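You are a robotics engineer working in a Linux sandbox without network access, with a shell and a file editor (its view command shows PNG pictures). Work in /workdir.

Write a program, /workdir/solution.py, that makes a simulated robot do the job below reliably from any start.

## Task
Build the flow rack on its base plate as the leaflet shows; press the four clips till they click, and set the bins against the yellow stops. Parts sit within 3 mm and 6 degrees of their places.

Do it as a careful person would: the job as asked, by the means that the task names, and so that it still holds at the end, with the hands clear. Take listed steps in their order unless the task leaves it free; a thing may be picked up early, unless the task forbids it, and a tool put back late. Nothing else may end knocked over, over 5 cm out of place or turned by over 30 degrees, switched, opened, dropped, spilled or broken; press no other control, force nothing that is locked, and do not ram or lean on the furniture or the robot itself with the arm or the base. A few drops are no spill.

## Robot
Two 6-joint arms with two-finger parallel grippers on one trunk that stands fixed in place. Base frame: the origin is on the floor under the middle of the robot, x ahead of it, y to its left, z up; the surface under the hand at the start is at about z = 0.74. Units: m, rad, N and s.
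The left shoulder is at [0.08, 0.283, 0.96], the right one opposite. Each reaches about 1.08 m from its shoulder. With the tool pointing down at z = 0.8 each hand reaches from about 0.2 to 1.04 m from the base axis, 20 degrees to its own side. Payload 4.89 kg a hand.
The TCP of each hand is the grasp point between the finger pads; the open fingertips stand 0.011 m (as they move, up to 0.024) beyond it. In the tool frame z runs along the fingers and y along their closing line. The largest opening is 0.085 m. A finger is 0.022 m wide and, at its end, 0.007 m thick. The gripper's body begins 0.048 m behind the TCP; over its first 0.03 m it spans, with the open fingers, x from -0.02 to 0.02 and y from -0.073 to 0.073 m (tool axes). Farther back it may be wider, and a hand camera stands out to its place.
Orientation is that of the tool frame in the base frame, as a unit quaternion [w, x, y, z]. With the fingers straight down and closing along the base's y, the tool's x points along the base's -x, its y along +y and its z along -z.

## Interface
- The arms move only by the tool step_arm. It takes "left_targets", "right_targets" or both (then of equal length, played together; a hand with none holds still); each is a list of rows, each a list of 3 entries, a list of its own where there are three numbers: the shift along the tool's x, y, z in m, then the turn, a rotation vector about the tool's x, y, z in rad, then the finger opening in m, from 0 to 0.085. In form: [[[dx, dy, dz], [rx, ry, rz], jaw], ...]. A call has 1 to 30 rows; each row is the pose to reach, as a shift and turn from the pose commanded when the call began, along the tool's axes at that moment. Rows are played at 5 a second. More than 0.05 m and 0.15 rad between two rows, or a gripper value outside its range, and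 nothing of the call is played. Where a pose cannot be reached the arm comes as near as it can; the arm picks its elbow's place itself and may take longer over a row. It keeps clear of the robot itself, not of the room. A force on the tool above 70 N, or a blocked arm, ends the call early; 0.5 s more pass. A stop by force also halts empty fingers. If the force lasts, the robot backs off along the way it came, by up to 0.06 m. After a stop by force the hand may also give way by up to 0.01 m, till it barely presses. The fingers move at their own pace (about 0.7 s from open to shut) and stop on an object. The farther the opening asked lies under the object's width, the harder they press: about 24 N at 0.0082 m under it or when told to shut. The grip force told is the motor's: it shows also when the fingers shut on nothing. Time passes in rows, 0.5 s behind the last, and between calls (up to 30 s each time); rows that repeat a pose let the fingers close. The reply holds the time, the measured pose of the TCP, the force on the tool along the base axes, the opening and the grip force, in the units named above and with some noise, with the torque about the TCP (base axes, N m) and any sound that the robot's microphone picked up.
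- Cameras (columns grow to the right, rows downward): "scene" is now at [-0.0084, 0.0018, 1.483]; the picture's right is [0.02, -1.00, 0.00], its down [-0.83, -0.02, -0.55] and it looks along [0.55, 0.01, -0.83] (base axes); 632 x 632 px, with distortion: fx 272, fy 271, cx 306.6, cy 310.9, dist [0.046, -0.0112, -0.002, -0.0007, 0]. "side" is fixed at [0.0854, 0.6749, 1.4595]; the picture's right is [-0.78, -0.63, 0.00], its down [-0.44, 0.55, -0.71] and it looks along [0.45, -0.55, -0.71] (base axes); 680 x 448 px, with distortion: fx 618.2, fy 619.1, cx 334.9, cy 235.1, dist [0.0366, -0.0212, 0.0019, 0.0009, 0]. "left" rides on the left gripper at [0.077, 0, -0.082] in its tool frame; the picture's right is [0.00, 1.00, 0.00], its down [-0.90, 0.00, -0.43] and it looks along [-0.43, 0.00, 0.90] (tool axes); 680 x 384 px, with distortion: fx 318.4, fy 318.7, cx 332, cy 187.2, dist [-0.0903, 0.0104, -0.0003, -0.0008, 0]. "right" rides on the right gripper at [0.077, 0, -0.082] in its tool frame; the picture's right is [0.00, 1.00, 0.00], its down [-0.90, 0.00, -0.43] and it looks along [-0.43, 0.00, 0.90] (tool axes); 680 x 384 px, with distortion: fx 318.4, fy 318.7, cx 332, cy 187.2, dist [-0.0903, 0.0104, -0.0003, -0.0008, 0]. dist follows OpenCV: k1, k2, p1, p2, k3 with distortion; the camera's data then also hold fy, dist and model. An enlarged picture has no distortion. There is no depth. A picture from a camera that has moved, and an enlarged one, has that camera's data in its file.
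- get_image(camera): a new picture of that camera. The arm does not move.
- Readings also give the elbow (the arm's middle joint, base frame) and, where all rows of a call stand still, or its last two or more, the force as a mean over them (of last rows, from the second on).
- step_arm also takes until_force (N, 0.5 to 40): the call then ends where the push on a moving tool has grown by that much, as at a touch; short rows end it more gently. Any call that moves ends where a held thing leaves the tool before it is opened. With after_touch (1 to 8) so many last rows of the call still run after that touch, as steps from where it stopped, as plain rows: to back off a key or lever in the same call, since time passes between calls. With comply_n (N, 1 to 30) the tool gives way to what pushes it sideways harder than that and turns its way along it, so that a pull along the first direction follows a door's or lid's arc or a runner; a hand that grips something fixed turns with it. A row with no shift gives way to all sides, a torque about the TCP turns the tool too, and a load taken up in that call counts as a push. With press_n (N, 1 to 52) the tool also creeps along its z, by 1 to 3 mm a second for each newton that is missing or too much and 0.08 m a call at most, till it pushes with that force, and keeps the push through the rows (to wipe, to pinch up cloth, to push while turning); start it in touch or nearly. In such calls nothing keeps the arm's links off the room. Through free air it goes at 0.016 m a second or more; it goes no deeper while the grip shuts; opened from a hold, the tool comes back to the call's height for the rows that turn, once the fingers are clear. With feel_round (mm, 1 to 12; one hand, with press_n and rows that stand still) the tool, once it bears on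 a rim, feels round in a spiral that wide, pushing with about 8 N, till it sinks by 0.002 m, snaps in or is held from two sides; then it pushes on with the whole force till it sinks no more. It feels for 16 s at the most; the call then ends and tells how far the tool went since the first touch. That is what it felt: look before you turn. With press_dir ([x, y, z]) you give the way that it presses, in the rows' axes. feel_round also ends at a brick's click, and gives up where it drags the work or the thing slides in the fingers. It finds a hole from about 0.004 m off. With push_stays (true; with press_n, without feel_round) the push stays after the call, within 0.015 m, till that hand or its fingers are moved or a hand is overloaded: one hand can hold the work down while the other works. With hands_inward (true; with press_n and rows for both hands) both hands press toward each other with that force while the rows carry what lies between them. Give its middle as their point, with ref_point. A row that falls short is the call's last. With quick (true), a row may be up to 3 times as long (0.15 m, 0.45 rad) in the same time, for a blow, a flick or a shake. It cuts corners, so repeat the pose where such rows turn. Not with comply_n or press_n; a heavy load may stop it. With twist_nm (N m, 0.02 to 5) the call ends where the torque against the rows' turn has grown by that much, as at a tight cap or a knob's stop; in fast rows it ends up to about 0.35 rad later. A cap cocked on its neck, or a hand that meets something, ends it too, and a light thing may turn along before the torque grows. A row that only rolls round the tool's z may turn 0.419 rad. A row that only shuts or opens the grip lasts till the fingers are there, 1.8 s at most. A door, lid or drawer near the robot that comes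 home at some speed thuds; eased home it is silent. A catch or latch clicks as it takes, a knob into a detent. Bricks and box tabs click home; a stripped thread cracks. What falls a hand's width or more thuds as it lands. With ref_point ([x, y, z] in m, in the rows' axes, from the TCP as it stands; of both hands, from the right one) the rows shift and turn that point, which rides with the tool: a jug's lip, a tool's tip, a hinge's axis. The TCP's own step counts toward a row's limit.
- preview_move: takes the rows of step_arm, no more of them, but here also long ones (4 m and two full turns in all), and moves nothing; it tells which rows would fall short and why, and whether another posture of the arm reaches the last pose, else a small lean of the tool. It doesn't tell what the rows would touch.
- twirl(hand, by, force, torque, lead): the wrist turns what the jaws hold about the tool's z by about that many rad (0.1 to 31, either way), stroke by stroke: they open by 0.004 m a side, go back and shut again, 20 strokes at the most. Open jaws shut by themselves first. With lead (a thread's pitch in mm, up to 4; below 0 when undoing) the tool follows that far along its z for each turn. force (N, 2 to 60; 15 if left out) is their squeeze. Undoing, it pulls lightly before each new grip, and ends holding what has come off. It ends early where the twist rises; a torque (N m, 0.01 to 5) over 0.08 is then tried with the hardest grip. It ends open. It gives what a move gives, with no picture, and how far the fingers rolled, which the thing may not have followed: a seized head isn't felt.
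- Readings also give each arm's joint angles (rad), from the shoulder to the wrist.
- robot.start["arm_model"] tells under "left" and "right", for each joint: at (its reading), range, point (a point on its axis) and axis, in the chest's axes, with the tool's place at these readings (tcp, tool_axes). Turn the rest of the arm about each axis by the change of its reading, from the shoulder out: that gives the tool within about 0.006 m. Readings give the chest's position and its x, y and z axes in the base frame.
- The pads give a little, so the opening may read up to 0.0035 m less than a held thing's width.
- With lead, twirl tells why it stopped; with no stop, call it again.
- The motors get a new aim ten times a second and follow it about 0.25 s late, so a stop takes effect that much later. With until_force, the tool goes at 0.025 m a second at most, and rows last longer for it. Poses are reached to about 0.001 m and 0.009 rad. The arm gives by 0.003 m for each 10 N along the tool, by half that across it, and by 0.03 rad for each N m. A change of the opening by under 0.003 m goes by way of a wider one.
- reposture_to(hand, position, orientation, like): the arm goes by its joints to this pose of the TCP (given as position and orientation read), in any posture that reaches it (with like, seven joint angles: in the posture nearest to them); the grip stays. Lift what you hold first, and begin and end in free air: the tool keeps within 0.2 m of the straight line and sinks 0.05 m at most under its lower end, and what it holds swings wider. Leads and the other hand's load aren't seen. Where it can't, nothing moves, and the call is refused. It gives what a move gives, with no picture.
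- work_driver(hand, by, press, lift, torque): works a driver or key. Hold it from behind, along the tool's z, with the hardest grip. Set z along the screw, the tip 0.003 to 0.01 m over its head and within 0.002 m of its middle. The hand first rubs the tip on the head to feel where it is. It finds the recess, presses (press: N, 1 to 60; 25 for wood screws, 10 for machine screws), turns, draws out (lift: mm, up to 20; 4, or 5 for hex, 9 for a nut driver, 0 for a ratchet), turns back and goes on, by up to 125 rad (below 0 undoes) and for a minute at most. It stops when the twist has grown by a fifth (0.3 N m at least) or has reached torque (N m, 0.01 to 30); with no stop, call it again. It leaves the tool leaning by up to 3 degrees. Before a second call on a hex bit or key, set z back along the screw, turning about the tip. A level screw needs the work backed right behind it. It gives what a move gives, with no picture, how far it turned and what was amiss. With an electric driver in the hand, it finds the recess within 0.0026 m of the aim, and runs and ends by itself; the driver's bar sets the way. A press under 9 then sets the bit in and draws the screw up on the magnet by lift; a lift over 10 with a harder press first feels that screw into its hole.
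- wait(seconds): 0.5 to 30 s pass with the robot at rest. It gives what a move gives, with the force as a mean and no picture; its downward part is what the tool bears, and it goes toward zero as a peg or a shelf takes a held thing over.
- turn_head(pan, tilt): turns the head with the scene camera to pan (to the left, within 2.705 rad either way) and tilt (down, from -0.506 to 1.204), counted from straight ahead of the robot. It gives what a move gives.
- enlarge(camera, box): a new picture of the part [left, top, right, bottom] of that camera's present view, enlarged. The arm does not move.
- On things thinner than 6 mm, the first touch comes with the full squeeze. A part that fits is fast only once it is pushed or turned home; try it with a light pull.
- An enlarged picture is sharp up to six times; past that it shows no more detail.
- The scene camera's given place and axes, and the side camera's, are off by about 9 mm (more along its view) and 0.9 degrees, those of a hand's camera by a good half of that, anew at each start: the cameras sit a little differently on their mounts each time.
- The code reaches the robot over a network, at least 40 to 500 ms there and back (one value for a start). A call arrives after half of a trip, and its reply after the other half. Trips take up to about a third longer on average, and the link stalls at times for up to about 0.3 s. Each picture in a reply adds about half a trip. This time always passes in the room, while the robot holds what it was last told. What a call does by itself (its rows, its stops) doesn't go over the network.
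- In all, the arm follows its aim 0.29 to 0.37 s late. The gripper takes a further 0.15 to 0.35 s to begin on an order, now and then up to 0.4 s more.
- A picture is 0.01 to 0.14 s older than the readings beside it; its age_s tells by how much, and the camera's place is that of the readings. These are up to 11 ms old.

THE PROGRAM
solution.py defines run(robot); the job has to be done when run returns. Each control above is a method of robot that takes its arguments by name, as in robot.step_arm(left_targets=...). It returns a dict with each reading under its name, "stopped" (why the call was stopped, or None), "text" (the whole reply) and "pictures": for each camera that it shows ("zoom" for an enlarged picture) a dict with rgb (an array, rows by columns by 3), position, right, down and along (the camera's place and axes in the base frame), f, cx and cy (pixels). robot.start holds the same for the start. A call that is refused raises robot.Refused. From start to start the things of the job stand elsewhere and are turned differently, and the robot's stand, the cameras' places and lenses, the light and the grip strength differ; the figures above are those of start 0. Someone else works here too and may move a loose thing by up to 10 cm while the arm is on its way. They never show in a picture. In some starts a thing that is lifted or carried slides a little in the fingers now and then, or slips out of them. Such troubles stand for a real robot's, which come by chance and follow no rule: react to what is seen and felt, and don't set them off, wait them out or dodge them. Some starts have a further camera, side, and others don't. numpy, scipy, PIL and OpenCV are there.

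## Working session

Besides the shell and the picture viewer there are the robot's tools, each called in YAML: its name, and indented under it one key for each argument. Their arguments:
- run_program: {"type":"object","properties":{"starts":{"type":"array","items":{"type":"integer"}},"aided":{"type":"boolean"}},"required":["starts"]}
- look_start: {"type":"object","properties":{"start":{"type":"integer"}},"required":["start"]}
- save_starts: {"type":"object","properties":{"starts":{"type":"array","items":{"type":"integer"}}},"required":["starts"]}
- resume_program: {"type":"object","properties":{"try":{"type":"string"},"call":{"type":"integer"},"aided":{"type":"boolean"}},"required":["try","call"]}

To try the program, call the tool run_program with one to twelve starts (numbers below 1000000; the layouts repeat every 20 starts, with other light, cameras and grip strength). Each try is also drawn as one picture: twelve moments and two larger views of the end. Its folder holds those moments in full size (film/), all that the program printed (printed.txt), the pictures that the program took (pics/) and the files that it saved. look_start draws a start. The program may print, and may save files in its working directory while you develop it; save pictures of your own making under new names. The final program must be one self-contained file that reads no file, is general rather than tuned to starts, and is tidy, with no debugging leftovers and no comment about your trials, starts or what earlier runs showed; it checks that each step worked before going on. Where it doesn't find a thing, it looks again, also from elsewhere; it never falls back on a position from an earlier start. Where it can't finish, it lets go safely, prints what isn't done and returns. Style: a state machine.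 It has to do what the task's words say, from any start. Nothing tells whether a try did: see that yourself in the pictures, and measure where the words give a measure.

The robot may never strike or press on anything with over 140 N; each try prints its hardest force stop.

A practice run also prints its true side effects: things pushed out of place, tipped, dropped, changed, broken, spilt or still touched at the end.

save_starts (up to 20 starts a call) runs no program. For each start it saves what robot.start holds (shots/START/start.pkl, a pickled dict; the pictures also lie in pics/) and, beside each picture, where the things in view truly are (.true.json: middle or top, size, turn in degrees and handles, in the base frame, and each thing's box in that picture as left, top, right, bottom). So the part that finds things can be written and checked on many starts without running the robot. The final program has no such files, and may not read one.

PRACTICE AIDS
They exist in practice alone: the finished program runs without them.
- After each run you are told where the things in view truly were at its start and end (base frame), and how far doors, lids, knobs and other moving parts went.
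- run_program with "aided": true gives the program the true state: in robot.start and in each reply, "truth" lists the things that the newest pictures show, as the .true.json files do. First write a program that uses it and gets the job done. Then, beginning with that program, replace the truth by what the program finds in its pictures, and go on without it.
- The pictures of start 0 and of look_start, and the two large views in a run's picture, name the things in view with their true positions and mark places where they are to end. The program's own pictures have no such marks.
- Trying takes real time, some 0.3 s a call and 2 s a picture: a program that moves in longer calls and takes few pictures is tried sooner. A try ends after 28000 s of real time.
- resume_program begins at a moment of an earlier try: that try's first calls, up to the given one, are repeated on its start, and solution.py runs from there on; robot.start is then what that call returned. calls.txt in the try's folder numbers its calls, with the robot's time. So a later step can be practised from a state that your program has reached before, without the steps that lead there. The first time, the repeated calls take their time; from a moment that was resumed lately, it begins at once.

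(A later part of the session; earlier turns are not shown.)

View /tmp/a.png

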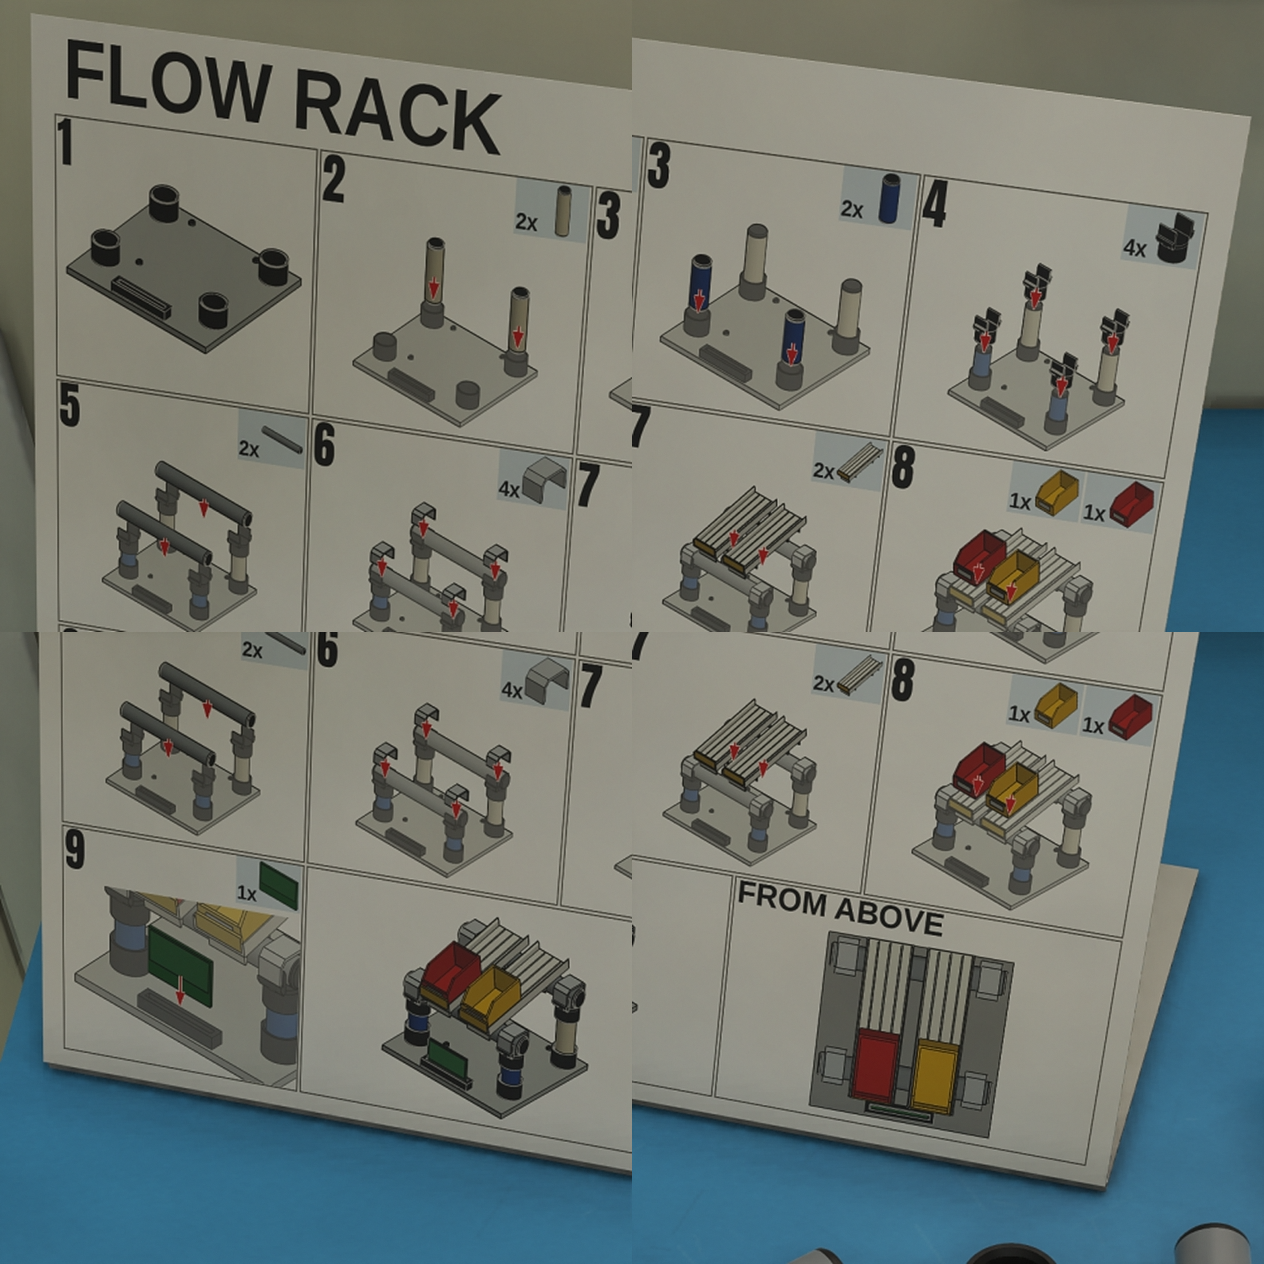

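```bash
cd /workdir; cat > solution.py <<'EOF'
import numpy as np, pickle
from PIL import Image
def proj(p, X):
    d=np.array(X)-p['position']; z=d@p['along']
    return p['cx']+p['f']*(d@p['right'])/z, p['cy']+p['f']*(d@p['down'])/z
def run(robot):
    s = robot.start
    p=s['pictures']['scene']
    pts=np.array([proj(p,t['centre']) for t in s['truth']])
    c=(pts.min(0)+pts.max(0))/2; w=(pts.max(0)-pts.min(0)).max()/2+45
    c[1]-=30
    box=[int(c[0]-w),int(c[1]-w),int(c[0]+w),int(c[1]+w)]
    r = robot.enlarge(camera='scene', box=box)
    Image.fromarray(r['pictures']['zoom']['rgb']).save('z.png')
EOF
python3 - <<'EOF'
import json,glob
for s in range(20):
    seen={}
    for f in sorted(glob.glob(f'/workdir/shots/{s}/pics/*.true.json')):
        for t in json.load(open(f))['things']:
            seen[(t['name'],tuple(t.get('centre',t.get('top',[]))))]=t
    print(s,len(seen), [(k[0],t['tilt'],t['foot_top_z']) for k,t in seen.items() if t['tilt']!=0], sorted(set((k[0][:14],tuple(t['size'])) for k,t in seen.items())) if s<2 else len(set((k[0],tuple(t['size'])) for k,t in seen.items())), min(t['foot_top_z'][0] for t in seen.values()))
EOF
```

```text
0 16 [] [('black pipe sad', (0.036, 0.043, 0.044)), ('green sign', (0.07, 0.003, 0.046)), ('grey pipe rail', (0.21, 0.028, 0.028)), ('long cream pos', (0.028, 0.028, 0.095)), ('short blue pos', (0.028, 0.028, 0.07)), ('small red bin', (0.048, 0.08, 0.042)), ('small yellow b', (0.048, 0.08, 0.042)), ('steel pipe cli', (0.024, 0.043, 0.025)), ('white glide tr', (0.056, 0.19, 0.038))] 0.74
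1 16 [] [('black pipe sad', (0.036, 0.043, 0.044)), ('green sign', (0.07, 0.003, 0.046)), ('grey pipe rail', (0.21, 0.028, 0.028)), ('long cream pos', (0.028, 0.028, 0.095)), ('short blue pos', (0.028, 0.028, 0.07)), ('small red bin', (0.048, 0.08, 0.042)), ('small yellow b', (0.048, 0.08, 0.042)), ('steel pipe cli', (0.024, 0.043, 0.025)), ('white glide tr', (0.056, 0.19, 0.038))] 0.74
2 16 [] 9 0.74
3 16 [] 9 0.74
4 16 [] 9 0.74
5 16 [] 9 0.74
6 16 [] 9 0.74
7 16 [] 9 0.74
8 16 [('grey pipe rail', 45, [0.734, 0.774])] 9 0.734
9 16 [] 9 0.74
10 16 [('grey pipe rail', 23, [0.736, 0.772])] 9 0.736
11 16 [] 9 0.74
12 16 [] 9 0.74
13 16 [] 9 0.74
14 16 [] 9 0.74
15 16 [] 9 0.74
16 16 [] 9 0.74
17 16 [] 9 0.74
18 16 [] 9 0.74
19 16 [] 9 0.74
```

```bash
cd /workdir; python3 -c "
from PIL import Image
import pickle
o=Image.new('RGB',(5*380,4*380))
for s in range(20):
    d=pickle.load(open(f'/workdir/shots/{s}/start.pkl','rb'))
    m=Image.fromarray(d['pictures']['scene']['rgb']).crop((126,110,506,490))
    o.paste(m,(380*(s%5),380*(s//5)))
o.save('/tmp/a.png')
"
```

```text
(no output)
```

View /tmp/a.png

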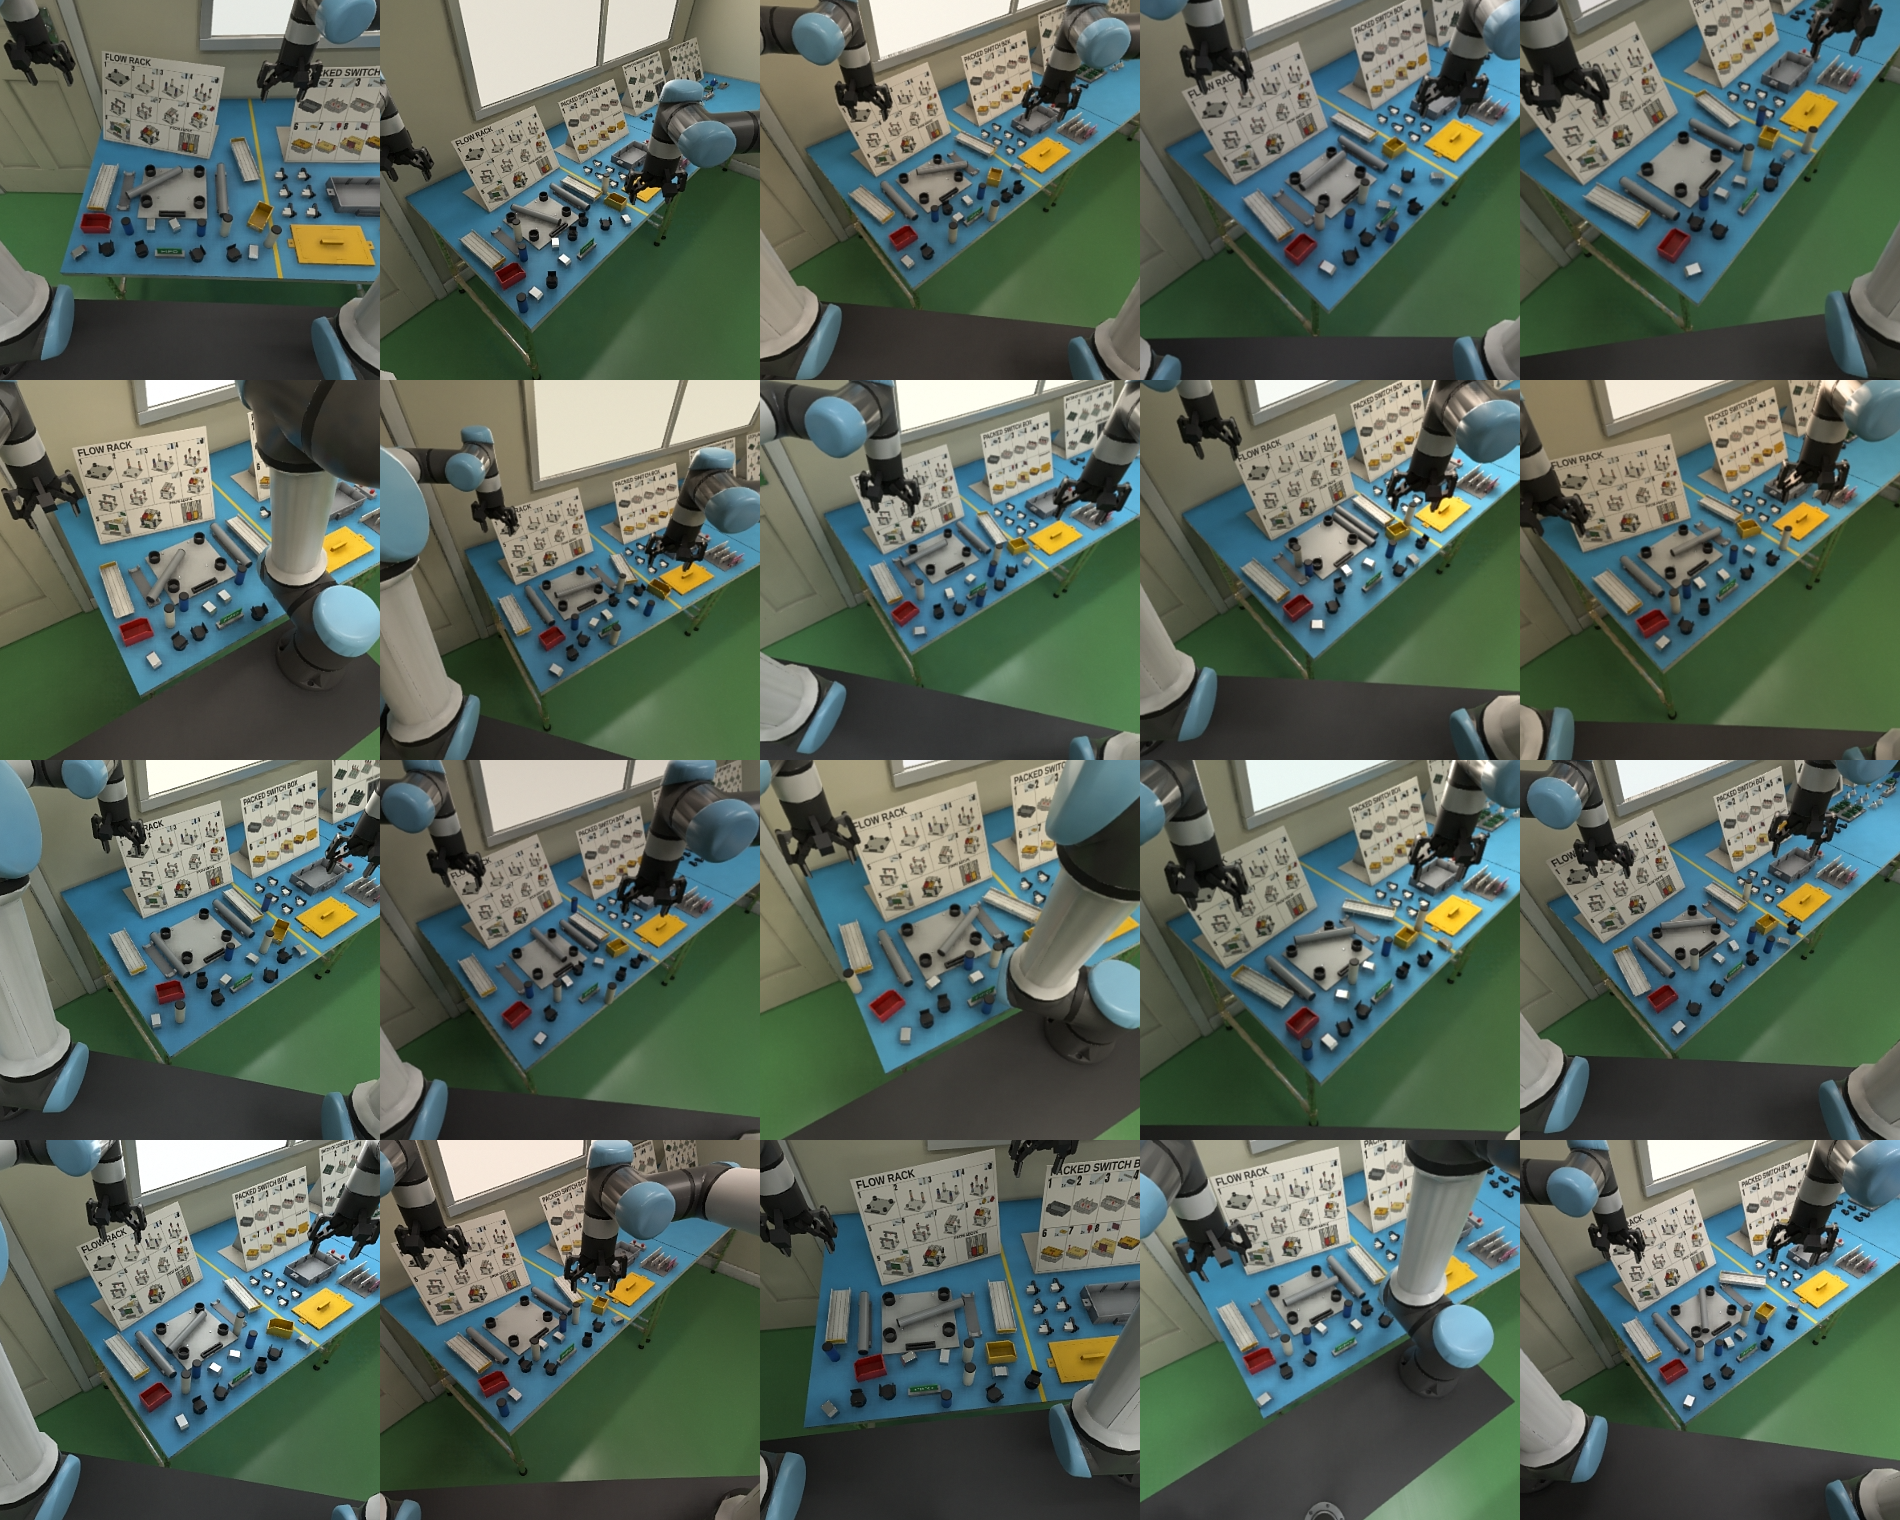

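```bash
mkdir -p /workdir/dev; cd /workdir; cat > dev/mini.py <<'EOF'
import numpy as np, pickle, time
from PIL import Image
from scipy.spatial.transform import Rotation as Rot
def Rz(a): return Rot.from_rotvec([0,0,a]).as_matrix()
DOWN=np.diag([-1.,1,-1])
def tool(yaw,pitch=0.): return Rz(yaw)@DOWN@Rot.from_rotvec([0,pitch,0]).as_matrix()
class Arm:
    def __init__(s,robot,side):
        s.r=robot; s.side=side; s.last=robot.start; s.sync(); s.jaw=0.085
    def meas(s):
        q=s.last[s.side+'_orientation']
        return np.array(s.last[s.side+'_position']), Rot.from_quat([*q[1:],q[0]]).as_matrix()
    def sync(s): s.p,s.R=s.meas()
    def move(s,p=None,R=None,jaw=None,step=0.04,turn=0.14,hold=0,**kw):
        p=s.p if p is None else np.array(p,float); R=s.R if R is None else R
        if jaw is not None: s.jaw=jaw
        while True:
            d=s.R.T@(p-s.p); w=Rot.from_matrix(s.R.T@R).as_rotvec()
            n=max(1,int(np.ceil(max(np.linalg.norm(d)/step,np.linalg.norm(w)/turn))))
            m=min(n,30-hold)
            rows=[[list(d*k/n),list(w*k/n),s.jaw] for k in range(1,m+1)]
            if m==n: rows+= [rows[-1]]*hold
            s.last=s.r.step_arm(**{s.side+'_targets':rows},**kw)
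            s.p=s.p+s.R@d*m/n; s.R=s.R@Rot.from_rotvec(w*m/n).as_matrix()
            if s.last['stopped']: print('STOP',s.last['stopped']); s.sync(); break
            if m==n: break
        return s.last
    def look(s,target,dist,yaw,pitch):
        R=tool(yaw,pitch); al=R@np.array([-0.431,0,0.9024])
        cam=np.array(target)-al*dist
        return s.move(cam-R@np.array([0.077,0,-0.082]),R,hold=2)
EOF
cat dev/mini.py > solution.py; cat >> solution.py <<'EOF'
def run(robot):
    L=Arm(robot,'left'); R=Arm(robot,'right')
    t0=time.time()
    r=R.move([0.45,-0.55,1.1]); print(r['text']); print(r.keys(), list(r['pictures']), time.time()-t0)
    out=[]
    def snap(name,box=None):
        r=robot.enlarge(camera='left',box=box) if box else robot.get_image(camera='left')
        p=r['pictures']['zoom' if box else 'left']; 
        out.append((name,p,L.meas())); 
        if len(out)<3: print(r['text'],r.keys())
        print(name,time.time()-t0, (L.meas()[0]-L.p).round(4), Rot.from_matrix(L.R.T@L.meas()[1]).as_rotvec().round(4))
    box=[332-113,187-64,332+113,187+64]
    for name,t,views in [('saddle',[0.315,0.242,0.762],[(15,0.44),(15,-0.3),(-75,-0.3),(-30,0)]),
                   ('clip',[0.401,0.123,0.753],[(3,0.44),(-87,-0.1),(3,-0.2)]),
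                   ('bin',[0.396,0.288,0.761],[(0,0.44),(0,-0.3),(90,-0.1)]),
                   ('sign',[0.306,0.06,0.766],[(0,0.44),(0,-0.3),(-90,-0.1),(170,0)]),
                   ('track',[0.539,0.292,0.759],[(-94,0.44),(-94,-0.6),(-4,-0.2)]),
                   ('slot',[0.44,0.07,0.75],[(0,0.44),(0,-0.2),(-90,-0.1)]),
                   ('socket',[0.48,-0.025,0.76],[(0,0.44),(0,-0.1)]),
                   ('post',[0.38,0.188,0.775],[(0,0.44),(-60,-0.3)]),
                   ]:
        for yaw,pitch in views:
            if abs(yaw)>100: L.look(t,0.3,0,0.3); L.look(t,0.3,1.5,0.3)
            L.look(t,0.3,np.radians(yaw),pitch)
            b=box if name=='track' else [332-57,187-32,332+57,187+32]
            snap(f'{name}_{yaw}_{pitch}',b)
            if abs(yaw)>100: L.look(t,0.3,1.5,0.3)
    L.look([0.52,0.06,0.75],0.35,0,0.44); snap('plate'); snap('platez',[332-190,187-107,332+190,187+107])
    pickle.dump(out,open('pics.pkl','wb'))
EOF
```

```text
(no output)
```

run_program:
  starts: [0]

```text
start 0: the program ran to its end; ended at 105 s after 55 calls; force stops 0; side effects: none; picture: runs/003_start0/film.png
truly, at the start (base frame, m): long cream post middle [0.382, -0.1, 0.787], turned -172.0 degrees; black pipe saddle middle [0.314, 0.142, 0.762], turned -69.0 degrees; long cream post middle [0.348, -0.227, 0.787], turned -42.0 degrees; black pipe saddle middle [0.303, -0.019, 0.762], turned -150.0 degrees; short blue post middle [0.38, 0.188, 0.775], turned -172.0 degrees; black pipe saddle middle [0.315, 0.242, 0.762], turned -165.0 degrees; short blue post middle [0.381, -0.03, 0.775], turned -91.0 degrees; black pipe saddle middle [0.307, -0.121, 0.762], turned -66.0 degrees; grey pipe rail middle [0.56, 0.124, 0.762], turned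 125.0 degrees; grey pipe rail middle [0.536, -0.1, 0.76], turned 0.0 degrees; white glide track middle [0.539, 0.292, 0.759], turned -94.0 degrees; small red bin middle [0.396, 0.288, 0.761], turned 1.0 degrees; white glide track middle [0.667, -0.184, 0.759], turned 100.0 degrees; small yellow bin middle [0.431, -0.21, 0.761], turned -120.0 degrees; green sign middle [0.306, 0.06, 0.766], turned -90.0 degrees; steel pipe clip middle [0.401, 0.123, 0.753], turned -87.0 degrees
truly, at the end (base frame, m): long cream post middle [0.382, -0.1, 0.787], turned -172.0 degrees; black pipe saddle middle [0.314, 0.142, 0.762], turned -69.0 degrees; long cream post middle [0.348, -0.227, 0.787], turned -42.0 degrees; black pipe saddle middle [0.303, -0.019, 0.762], turned -150.0 degrees; short blue post middle [0.38, 0.188, 0.775], turned -172.0 degrees; black pipe saddle middle [0.315, 0.242, 0.762], turned -165.0 degrees; short blue post middle [0.381, -0.03, 0.775], turned -91.0 degrees; black pipe saddle middle [0.307, -0.121, 0.762], turned -66.0 degrees; grey pipe rail middle [0.56, 0.124, 0.762], turned 125.0 degrees; grey pipe rail middle [0.536, -0.1, 0.76], turned 0.0 degrees; white glide track middle [0.539, 0.292, 0.759], turned -94.0 degrees; small red bin middle [0.396, 0.288, 0.761], turned 1.0 degrees; white glide track middle [0.667, -0.184, 0.759], turned 100.0 degrees; small yellow bin middle [0.431, -0.21, 0.761], turned -120.0 degrees; green sign middle [0.306, 0.06, 0.766], turned -90.0 degrees; steel pipe clip middle [0.401, 0.123, 0.753], turned -87.0 degrees
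on', 'chest axes', 'head pan, tilt', 'pictures']) [] 2.1748239994049072
5.94 times; it has an f, cx and cy of its own dict_keys(['stopped', 'text', '5.94 times; it has an f, cx and cy of its own', 'pictures'])
saddle_15_0.44 7.465737581253052 [ 0.0001  0.     -0.0001] [-0.0025 -0.0013 -0.0017]
5.94 times; it has an f, cx and cy of its own dict_keys(['stopped', 'text', '5.94 times; it has an f, cx and cy of its own', 'pictures'])
saddle_15_-0.3 11.132133483886719 [ 0.0002 -0.0002  0.0001] [ 0.0009 -0.0016 -0.0021]
saddle_-75_-0.3 15.36804485321045 [-0.0536 -0.0941 -0.0008] [-0.3338 -0.0026 -1.0759]
saddle_-30_0 19.003800630569458 [ 0.0254 -0.0656 -0.0001] [-0.0026 -0.0015 -1.131 ]
clip_3_0.44 23.441893815994263 [0.0619 0.1645 0.0005] [ 4.8220e-01 -3.0000e-04 -1.0226e+00]
clip_-87_-0.1 27.883583784103394 [0.0198 0.092  0.0003] [-0.1151  0.0025 -1.1218]
clip_3_-0.2 33.69804573059082 [0.1362 0.0581 0.001 ] [-0.2227 -0.0021 -1.104 ]
bin_0_0.44 37.488797426223755 [-0.0837  0.0665 -0.0006] [ 4.7890e-01 -1.0000e-03 -1.0196e+00]
bin_0_-0.3 42.118441581726074 [-0.0043 -0.0588 -0.0006] [-0.332  -0.0017 -1.0809]
bin_90_-0.1 46.752636432647705 [-0.0013  0.0776  0.    ] [-0.1145 -0.0019 -1.1227]
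sign_0_0.44 52.58092498779297 [0.1737 0.1154 0.0005] [ 0.4831  0.0011 -1.02  ]
sign_0_-0.3 55.87872862815857 [ 2.53e-01 -1.08e-02  1.00e-04] [-3.3410e-01  4.0000e-04 -1.0807e+00]
sign_-90_-0.1 61.382001638412476 [0.129  0.0446 0.0008] [-0.1162 -0.0035 -1.1269]
sign_170_0 71.00437355041504 [0.1404 0.1024 0.0067] [-0.0409  0.2697  0.1693]
track_-94_0.44 81.4170651435852 [0.1702 0.0709 0.0397] [-0.3083 -0.0749  0.0432]
track_-94_-0.6 85.16372799873352 [0.2187 0.0583 0.0321] [-0.1253 -0.0787  0.2888]
track_-4_-0.2 90.52469730377197 [0.1849 0.0816 0.0145] [ 0.1064 -0.2669  0.1554]
slot_0_0.44 94.09421563148499 [0.1412 0.0833 0.0366] [ 0.0098 -0.26    0.1957]
slot_0_-0.2 98.58979487419128 [0.1508 0.1    0.0057] [ 0.1266 -0.2574  0.1549]
slot_-90_-0.1 103.28937363624573 [0.1575 0.0862 0.0231] [-0.2375 -0.0913  0.1982]
socket_0_0.44 107.98811030387878 [0.1194 0.0806 0.0527] [ 0.0082 -0.2541  0.1933]
socket_0_-0.1 110.92646789550781 [0.1262 0.0951 0.027 ] [ 0.1086 -0.2589  0.1595]
post_0_0.44 114.9459171295166 [0.1586 0.0929 0.0108] [ 0.0137 -0.258   0.1966]
post_-60_-0.3 118.87602376937866 [ 0.1866  0.1022 -0.0161] [-0.117  -0.2074  0.2164]
plate 123.7817907333374 [0.1221 0.0762 0.0568] [ 0.0102 -0.262   0.1938]
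platez 125.17199730873108 [0.1221 0.0762 0.0568] [ 0.0102 -0.262   0.1938]
```

```bash
cd /workdir; head -c 1800 runs/003_start0/printed.txt; echo; head -12 runs/003_start0/calls.txt | cut -c1-600; python3 - <<'EOF'
import pickle
for s in (0,5,17):
    d=pickle.load(open(f'/workdir/shots/{s}/start.pkl','rb'))
    for k in ('left','right'): print(s,k,d['arm_model'][k]['point'][0], d['arm_model'][k]['at'])
EOF
```

```text
t: 2.8
left_position: [0.6477, 0.3711, 1.0704]
left_orientation: [0.0, 0.0, 1.0, 0.0]
left_ft_force: [0.0, 0.1, -0.4]
left_ft_torque: [-0.01, 0.04, -0.03]
left_grip_width: 0.0852
left_gripper_force: 0.0
left_joint angles: [-0.147, 0.208, 0.0, 1.525, 1.733, 1.571, -0.147]
left_elbow: [0.1475, 0.424, 1.3761]
right_position: [0.4506, -0.5508, 1.1003]
right_orientation: [0.002, 0.0, 1.0, 0.001]
right_ft_force: [0.1, 0.4, 0.6]
right_ft_torque: [-0.01, 0.02, 0.02]
right_grip_width: 0.0853
right_gripper_force: 0.1
right_joint angles: [-0.658, -0.243, 0.0, 1.89, 1.649, 1.566, -0.658]
right_elbow: [-0.0182, -0.3514, 1.3731]
right joints allow a turn about the tool's z of: [3.665, -2.269]
chest position: [-0.0001, -0.0001, 0.9599]
chest axes: [[1.0, -0.0001, 0.0], [0.0001, 1.0, 0.0], [0.0, 0.0, 1.0]]
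head pan, tilt: [0.024, 0.986]
dict_keys(['stopped', 'text', 't', 'left_position', 'left_orientation', 'left_ft_force', 'left_ft_torque', 'left_grip_width', 'left_gripper_force', 'left_joint angles', 'left_elbow', 'right_position', 'right_orientation', 'right_ft_force', 'right_ft_torque', 'right_grip_width', 'right_gripper_force', 'right_joint angles', 'right_elbow', "right joints allow a turn about the tool's z of", 'chest position', 'chest axes', 'head pan, tilt', 'pictures']) [] 2.1748239994049072
5.94 times; it has an f, cx and cy of its own dict_keys(['stopped', 'text', '5.94 times; it has an f, cx and cy of its own', 'pictures'])
saddle_15_0.44 7.465737581253052 [ 0.0001  0.     -0.0001] [-0.0025 -0.0013 -0.0017]
5.94 times; it has an f, cx and cy of its own dict_keys(['stopped', 'text', '5.94 times; it has an f, cx and cy of its own', 'pictures'])
saddle_15_-0.3 11.132133483886719 [ 0.0002 -0.0002  0.0001] [ 0.0009 -0.0016 -0.0021]
saddle_-75_-0.3 15.36804485321045 [-0.0536 -0
1 2.8 s step_arm
2 6.0 s step_arm
3 6.4 s enlarge
4 9.2 s step_arm
5 9.6 s enlarge
6 11.4 s step_arm
7 11.8 s enlarge
8 14.5 s step_arm
9 14.8 s enlarge
10 17.6 s step_arm
11 17.9 s enlarge
12 21.9 s step_arm
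0 left [0.06, 0.42, 0.0] [-0.14626, 0.20735, 0.0, 1.52542, 1.73276, 1.5708, -0.14608]
0 right [0.06, -0.42, 0.0] [0.08255, 0.29287, 0.0, 1.53798, 1.83085, 1.5708, 0.08255]
5 left [0.06, 0.42, 0.0] [0.53459, 0.42481, 0.0, 1.33779, 1.76243, 1.5708, 0.53494]
5 right [0.06, -0.42, 0.0] [-1.68128, -0.29601, 0.0, 2.03785, 1.74184, 1.5708, -1.68128]
17 left [0.06, 0.42, 0.0] [0.12741, 0.00279, 0.0, 1.88688, 1.88967, 1.57062, 0.12776]
17 right [0.06, -0.42, 0.0] [-0.04136, 0.27925, 0.0, 1.46032, 1.73974, 1.57097, -0.04189]
```

```bash
cd /workdir; python3 - <<'EOF'
import pickle, numpy as np
from scipy.spatial.transform import Rotation as Rot
np.set_printoptions(precision=4,suppress=True)
for s in (0,5):
  d=pickle.load(open(f'/workdir/shots/{s}/start.pkl','rb'))
  for k in ('left','right'):
    m=d['arm_model'][k]
    P=np.array(m['point']);A=np.array(m['axis']);at=np.array(m['at'])
    R=np.eye(3);t=np.zeros(3)
    q=np.zeros(7); q[5]=np.pi/2
    print(k)
    for i in range(7):
        if i==2: continue
        print(i,R@P[i]+t,R@A[i],m['range'][i])
        Ri=Rot.from_rotvec(A[i]*(q[i]-at[i])).as_matrix()
        t=t+R@(P[i]-Ri@P[i]);R=R@Ri
    print(R@m['tcp']+t, (R@np.array(m['tool_axes']).T).ravel())
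EOF
```

```text
left
0 [0.06 0.42 0.  ] [ 0.  0. -1.] [-2.96706, 2.96706]
1 [0.06  0.282 0.   ] [0. 1. 0.] [-1.65806, 1.95477]
3 [0.0599 0.413  0.425 ] [0. 1. 0.] [0.03491, 2.86234]
4 [0.0599 0.413  0.817 ] [-0. -1. -0.] [-1.15192, 4.76475]
5 [0.0599 0.286  0.817 ] [ 1. -0.  0.] [-2.96706, 2.96706]
6 [0.1599 0.286  0.717 ] [-0.  0.  1.] [-3.05433, 3.05433]
[0.1599 0.286  0.575 ] [-1.      0.0002  0.      0.0002  1.     -0.     -0.     -0.     -1.    ]
right
0 [ 0.06 -0.42  0.  ] [0. 0. 1.] [-2.96706, 2.96706]
1 [ 0.06  -0.282  0.   ] [-0.  1.  0.] [-1.65806, 1.95477]
3 [ 0.06  -0.413  0.425] [-0.  1.  0.] [0.03491, 2.86234]
4 [ 0.06   -0.4131  0.8171] [ 0. -1. -0.] [-1.15192, 4.76475]
5 [ 0.06   -0.286   0.8171] [-1.     -0.     -0.0001] [-2.96706, 2.96706]
6 [ 0.1599 -0.2861  0.7171] [ 0.0001 -0.     -1.    ] [-3.05433, 3.05433]
[ 0.16   -0.286   0.5751] [-1.     -0.      0.0001 -0.      1.     -0.     -0.0001 -0.     -1.    ]
left
0 [0.06 0.42 0.  ] [ 0.  0. -1.] [-2.96706, 2.96706]
1 [0.06  0.282 0.   ] [-0.  1.  0.] [-1.65806, 1.95477]
3 [0.06   0.4129 0.425 ] [-0.  1.  0.] [0.03491, 2.86234]
4 [0.0599 0.413  0.817 ] [ 0. -1.  0.] [-1.15192, 4.76475]
5 [0.0599 0.286  0.817 ] [1.     0.     0.0002] [-2.96706, 2.96706]
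6 [0.1599 0.2859 0.717 ] [-0.0001  0.0001  1.    ] [-3.05433, 3.05433]
[0.16   0.2859 0.575 ] [-1.     -0.      0.0001 -0.      1.     -0.0001 -0.0001 -0.0001 -1.    ]
right
0 [ 0.06 -0.42  0.  ] [0. 0. 1.] [-2.96706, 2.96706]
1 [ 0.06  -0.282  0.   ] [-0.0001  1.      0.    ] [-1.65806, 1.95477]
3 [ 0.0599 -0.413   0.425 ] [-0.0001  1.      0.    ] [0.03491, 2.86234]
4 [ 0.0599 -0.413   0.8171] [ 0.0001 -1.      0.    ] [-1.15192, 4.76475]
5 [ 0.0599 -0.286   0.8171] [-1.     -0.0001 -0.0001] [-2.96706, 2.96706]
6 [ 0.1599 -0.286   0.7171] [ 0.0001  0.     -1.    ] [-3.05433, 3.05433]
[ 0.1599 -0.286   0.5751] [-1.      0.      0.0001  0.      1.      0.     -0.0001  0.     -1.    ]
```

```bash
cd /workdir; python3 -c "
from PIL import Image
import pickle
P=pickle.load(open('runs/003_start0/pics.pkl','rb'))
o=Image.new('RGB',(1360,384))
for i in range(2): o.paste(Image.fromarray(P[i][1]['rgb']),(680*i,0)); print(P[i][1]['rgb'].shape,P[i][1]['f'],P[i][1]['cx'],P[i][1]['cy'])
o.save('/tmp/a.png')
"
```

```text
(385, 680, 3) 1891.2 339.9 193.5
(385, 680, 3) 1891.2 339.9 193.5
```

View /tmp/a.png

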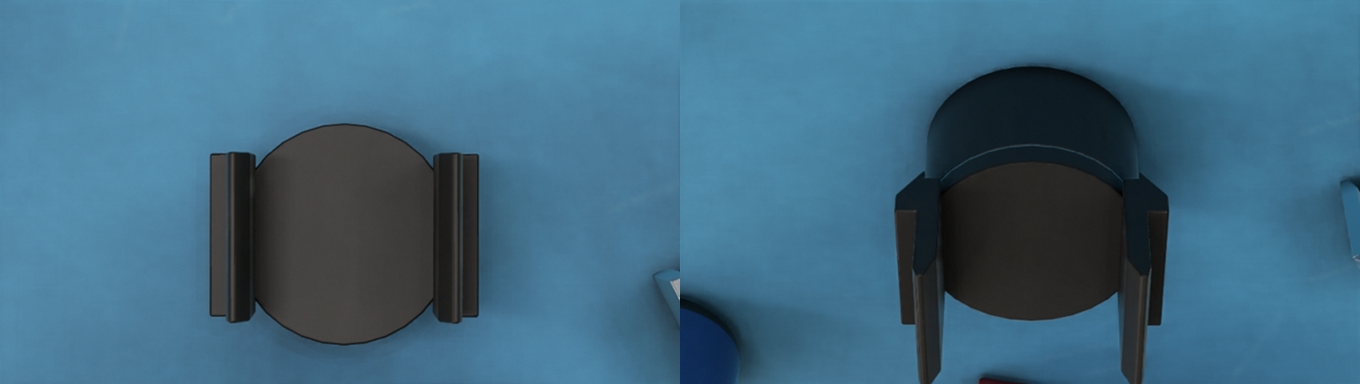

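```bash
cd /workdir; cat > dev/mini.py <<'EOF'
import numpy as np, pickle, time
from PIL import Image
from scipy.spatial.transform import Rotation as Rot
np.set_printoptions(precision=4,suppress=True,linewidth=200)
def Rz(a): return Rot.from_rotvec([0,0,a]).as_matrix()
def rv(v): return Rot.from_rotvec(v).as_matrix()
DOWN=np.diag([-1.,1,-1])
def tool(yaw,pitch=0.): return Rz(yaw)@DOWN@Rot.from_rotvec([0,pitch,0]).as_matrix()
def ik(side,p,R):
    s=1 if side=='left' else -1
    w=np.array(p)-0.242*R[:,2]-[0.06,0.42*s,0.96]
    r=np.hypot(w[0],w[1])
    if r<0.17: return None
    th=np.arctan2(w[1],w[0])+np.arcsin(s*0.134/r)
    M=Rz(-th)@R@DOWN.T
    ph,be,ga=Rot.from_matrix(M).as_euler('YXZ')
    w=Rz(-th)@w
    x,z=w[0]-0.1*np.cos(ph),w[2]+0.1*np.sin(ph)
    c=(x*x+z*z-.425**2-.392**2)/(2*.425*.392)
    if abs(c)>1: return None
    q3=np.arccos(c); q1=np.arctan2(x,z)-np.arctan2(.392*np.sin(q3),.425+.392*c)
    return np.array([-s*th,q1,0,q3,q1+q3-ph,np.pi/2+s*be,s*ga])
class Arm:
    def __init__(s,robot,side):
        s.r=robot; s.side=side; s.last=robot.start; s.sync(); s.jaw=0.085
    def meas(s):
        q=s.last[s.side+'_orientation']
        return np.array(s.last[s.side+'_position']), Rot.from_quat([*q[1:],q[0]]).as_matrix()
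    def sync(s): s.p,s.R=s.meas()
    def info(s):
        l=s.last; k=s.side
        extra={a:b for a,b in l.items() if not a.startswith(('left','right','chest','head','text','pict','truth'))}
        return f"p {l[k+'_position']} rot {Rot.from_matrix(s.R.T@s.meas()[1]).as_rotvec()} F {l[k+'_ft_force']} T {l[k+'_ft_torque']} w {l[k+'_grip_width']} g {l[k+'_gripper_force']} {extra}"
    def move(s,p=None,R=None,jaw=None,step=0.04,turn=0.14,hold=0,**kw):
        p=s.p if p is None else np.array(p,float); R=s.R if R is None else R
        if jaw is not None: s.jaw=jaw
        while True:
            d=s.R.T@(p-s.p); w=Rot.from_matrix(s.R.T@R).as_rotvec()
            n=max(1,int(np.ceil(max(np.linalg.norm(d)/step,np.linalg.norm(w)/turn))))
            m=min(n,30-hold)
            rows=[[list(d*k/n),list(w*k/n),s.jaw] for k in range(1,m+1)]
            if m==n: rows+= [rows[-1]]*hold
            s.last=s.r.step_arm(**{s.side+'_targets':rows},**kw)
            s.p=s.p+s.R@d*m/n; s.R=s.R@Rot.from_rotvec(w*m/n).as_matrix()
            if s.last['stopped'] or np.linalg.norm(s.meas()[0]-s.p)>0.005: print('STOP',s.p,s.info()); s.sync(); break
            if m==n: break
        return s.last
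    def lookpose(s,target,dist,yaw,pitch):
        R=tool(yaw,pitch); al=R@np.array([-0.431,0,0.9024])
        cam=np.array(target)-al*dist
        return cam-R@np.array([0.077,0,-0.082]),R
    def look(s,target,dist,yaw,pitch):
        return s.move(*s.lookpose(target,dist,yaw,pitch),hold=2)
EOF
python3 - <<'EOF'
import sys; sys.path.insert(0,'/workdir/dev')
from mini import *
print(ik('left',[0.6475,0.3712,1.0706],tool(0)), ik('right',[0.4506, -0.5508, 1.1003],tool(0)))
class F: start=pickle.load(open('/workdir/shots/0/start.pkl','rb'))
a=Arm(F,'right')
for y in (0,20,40,60):
  p,R=a.lookpose([0.62,0.08,1.08],0.28,np.radians(y),-np.radians(64.5)); print(y,p,ik('right',p,R))
EOF
cat dev/mini.py > solution.py; cat >> solution.py <<'EOF'
def run(robot):
    L=Arm(robot,'left'); R=Arm(robot,'right')
    C=np.array([0.62,0.08,1.08]); Y=np.radians(50)
    R.look(C,0.30,Y,-np.radians(64.5)); print(R.last['right_joint angles'], ik('right',R.p,R.R))
    out=[]
    def snap(name,cam,box=None):
        r=robot.enlarge(camera=cam,box=box) if box else robot.get_image(camera=cam)
        out.append((name,r['pictures']['zoom' if box else cam],L.meas()))
    b6=[332-57,187-32,332+57,187+32]; b3=[332-113,187-64,332+113,187+64]
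    for name,xy,yaw,z,op,dz,box in [('saddle',[0.315,0.242],105,0.776,0.06,0.014,b6),
              ('clip',[0.401,0.123],3,0.768,0.05,0.015,b6),
              ('sign',[0.306,0.06],90,0.795,0.03,0.03,b6),
              ('bin',[0.396,0.288],1,0.785,0.075,0.024,b6),
              ('post',[0.38,0.188],0,0.81,0.06,0.035,b3),
              ('track',[0.539,0.292],-4,0.775,0.08,0.016,b3)]:
        Rg=tool(np.radians(yaw))
        L.move([*xy,0.95],Rg,jaw=op); L.move([*xy,z+0.03]); L.move([*xy,z],until_force=4,hold=2); print(name,L.info())
        L.move(jaw=0.0,hold=2); print(L.info())
        L.move([*xy,0.95],hold=2); print(L.info()); snap(name+'_own','left')
        for a,t in ((0,0),(-np.pi/2,0),(-np.pi/2,0.8),(0,0.8)):
            Rr=rv(np.array([-np.sin(Y),np.cos(Y),0])*t)@tool(Y+a)
            L.move(C-Rr[:,2]*dz,Rr,hold=2); snap(f'{name}_{a:.1f}_{t}','right',box)
        L.move([*xy,0.95],Rg); L.move([*xy,z+0.01]); L.move([*xy,z-0.003],until_force=3); print(L.info()); L.move(jaw=op,hold=2); L.move([*xy,0.95])
    pickle.dump(out,open('pics.pkl','wb'))
EOF
```

```text
[-0.1464  0.2068  0.      1.5264  1.7331  1.5708 -0.1464] [-0.6545 -0.2407  0.      1.8892  1.6486  1.5708 -0.6545]
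0 [0.4471 0.08   1.1141] [0.9886 0.2941 0.     1.8851 3.0355 2.4248 0.5792]
20 [0.4576 0.0209 1.1141] [0.7573 0.1079 0.     2.1645 3.364  1.9372 0.1841]
40 [ 0.4876 -0.0311  1.1141] [ 0.3807 -0.0182  0.      2.3008  3.3881  1.2852 -0.1405]
60 [ 0.5336 -0.0697  1.1141] [ 0.0734  0.0068  0.      2.2326  3.1066  0.728  -0.5646]
```

run_program:
  starts: [0]
  aided: true

```text
start 0: the program ran to its end; ended at 231 s after 115 calls; force stops 0; side effects: none; picture: runs/004_start0/film.png
truly, at the start (base frame, m): long cream post middle [0.382, -0.1, 0.787], turned -172.0 degrees; black pipe saddle middle [0.314, 0.142, 0.762], turned -69.0 degrees; long cream post middle [0.348, -0.227, 0.787], turned -42.0 degrees; black pipe saddle middle [0.303, -0.019, 0.762], turned -150.0 degrees; short blue post middle [0.38, 0.188, 0.775], turned -172.0 degrees; black pipe saddle middle [0.315, 0.242, 0.762], turned -165.0 degrees; short blue post middle [0.381, -0.03, 0.775], turned -91.0 degrees; black pipe saddle middle [0.307, -0.121, 0.762], turned -66.0 degrees; grey pipe rail middle [0.56, 0.124, 0.762], turned 125.0 degrees; grey pipe rail middle [0.536, -0.1, 0.76], turned 0.0 degrees; white glide track middle [0.539, 0.292, 0.759], turned -94.0 degrees; small red bin middle [0.396, 0.288, 0.761], turned 1.0 degrees; white glide track middle [0.667, -0.184, 0.759], turned 100.0 degrees; small yellow bin middle [0.431, -0.21, 0.761], turned -120.0 degrees; green sign middle [0.306, 0.06, 0.766], turned -90.0 degrees; steel pipe clip middle [0.401, 0.123, 0.753], turned -87.0 degrees
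truly, at the end (base frame, m): long cream post middle [0.382, -0.1, 0.787], turned -172.0 degrees; black pipe saddle middle [0.314, 0.142, 0.762], turned -69.0 degrees; long cream post middle [0.348, -0.227, 0.787], turned -42.0 degrees; black pipe saddle middle [0.303, -0.019, 0.762], turned -150.0 degrees; short blue post middle [0.381, 0.188, 0.775], turned -175.0 degrees; black pipe saddle middle [0.316, 0.242, 0.762], turned -165.0 degrees; short blue post middle [0.381, -0.03, 0.775], turned -91.0 degrees; black pipe saddle middle [0.307, -0.121, 0.762], turned -66.0 degrees; grey pipe rail middle [0.56, 0.124, 0.762], turned 125.0 degrees; grey pipe rail middle [0.536, -0.1, 0.76], turned 0.0 degrees; white glide track middle [0.538, 0.291, 0.759], turned -94.0 degrees; small red bin middle [0.399, 0.285, 0.761], turned 1.0 degrees; white glide track middle [0.667, -0.184, 0.759], turned 100.0 degrees; small yellow bin middle [0.431, -0.21, 0.761], turned -120.0 degrees; green sign middle [0.306, 0.059, 0.766], turned -90.0 degrees; steel pipe clip middle [0.4, 0.124, 0.753], turned -87.0 degrees
282 g 24.3 {'stopped': None, 't': 164.5}
p [0.3806, 0.187, 0.9495] rot [-0.002  0.002 -0.004] F [-0.3, -0.2, -1.4] T [0.01, 0.01, 0.0] w 0.0282 g 23.8 {'stopped': None, 't': 166.6}
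STOP [0.38  0.188 0.807] p [0.381, 0.1872, 0.8102] rot [-0.002  0.    -0.006] F [0.2, 0.0, 0.9] T [-0.02, -0.06, 0.01] w 0.0277 g 24.0 {'stopped': "stopped in row 1 (left hand): the force on the tool changed by as much as was asked; the commanded pose now lies on the row's line, as far along as the tool got", 't': 188.4, 'stopped in row 1 (left hand)': "the force on the tool changed by as much as was asked; the commanded pose now lies on the row's line, as far along as the tool got"}
p [0.381, 0.1872, 0.8102] rot [0. 0. 0.] F [0.2, 0.0, 0.9] T [-0.02, -0.06, 0.01] w 0.0277 g 24.0 {'stopped': "stopped in row 1 (left hand): the force on the tool changed by as much as was asked; the commanded pose now lies on the row's line, as far along as the tool got", 't': 188.4, 'stopped in row 1 (left hand)': "the force on the tool changed by as much as was asked; the commanded pose now lies on the row's line, as far along as the tool got"}
track p [0.5386, 0.2918, 0.775] rot [ 0.004  -0.0001  0.0042] F [-0.1, -0.1, -0.8] T [-0.04, -0.02, -0.03] w 0.0799 g 0.0 {'stopped': None, 't': 198.9}
p [0.5385, 0.2919, 0.7752] rot [ 0.002  -0.0001  0.0042] F [0.3, -0.2, -1.8] T [-0.03, -0.04, -0.01] w 0.0559 g 23.2 {'stopped': None, 't': 201.7}
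p [0.5393, 0.2916, 0.9504] rot [ 0.002  -0.0001  0.0042] F [-0.2, -0.4, -0.1] T [0.02, 0.0, 0.01] w 0.0559 g 23.6 {'stopped': None, 't': 204.0}
STOP [0.539 0.292 0.772] p [0.538, 0.291, 0.7753] rot [0.0021 0.0019 0.0042] F [0.4, 0.7, -0.3] T [0.0, 0.03, 0.01] w 0.0559 g 24.2 {'stopped': "stopped in row 1 (left hand): the force on the tool changed by as much as was asked; the commanded pose now lies on the row's line, as far along as the tool got", 't': 226.3, 'stopped in row 1 (left hand)': "the force on the tool changed by as much as was asked; the commanded pose now lies on the row's line, as far along as the tool got"}
p [0.538, 0.291, 0.7753] rot [0. 0. 0.] F [0.4, 0.7, -0.3] T [0.0, 0.03, 0.01] w 0.0559 g 24.2 {'stopped': "stopped in row 1 (left hand): the force on the tool changed by as much as was asked; the commanded pose now lies on the row's line, as far along as the tool got", 't': 226.3, 'stopped in row 1 (left hand)': "the force on the tool changed by as much as was asked; the commanded pose now lies on the row's line, as far along as the tool got"}
```

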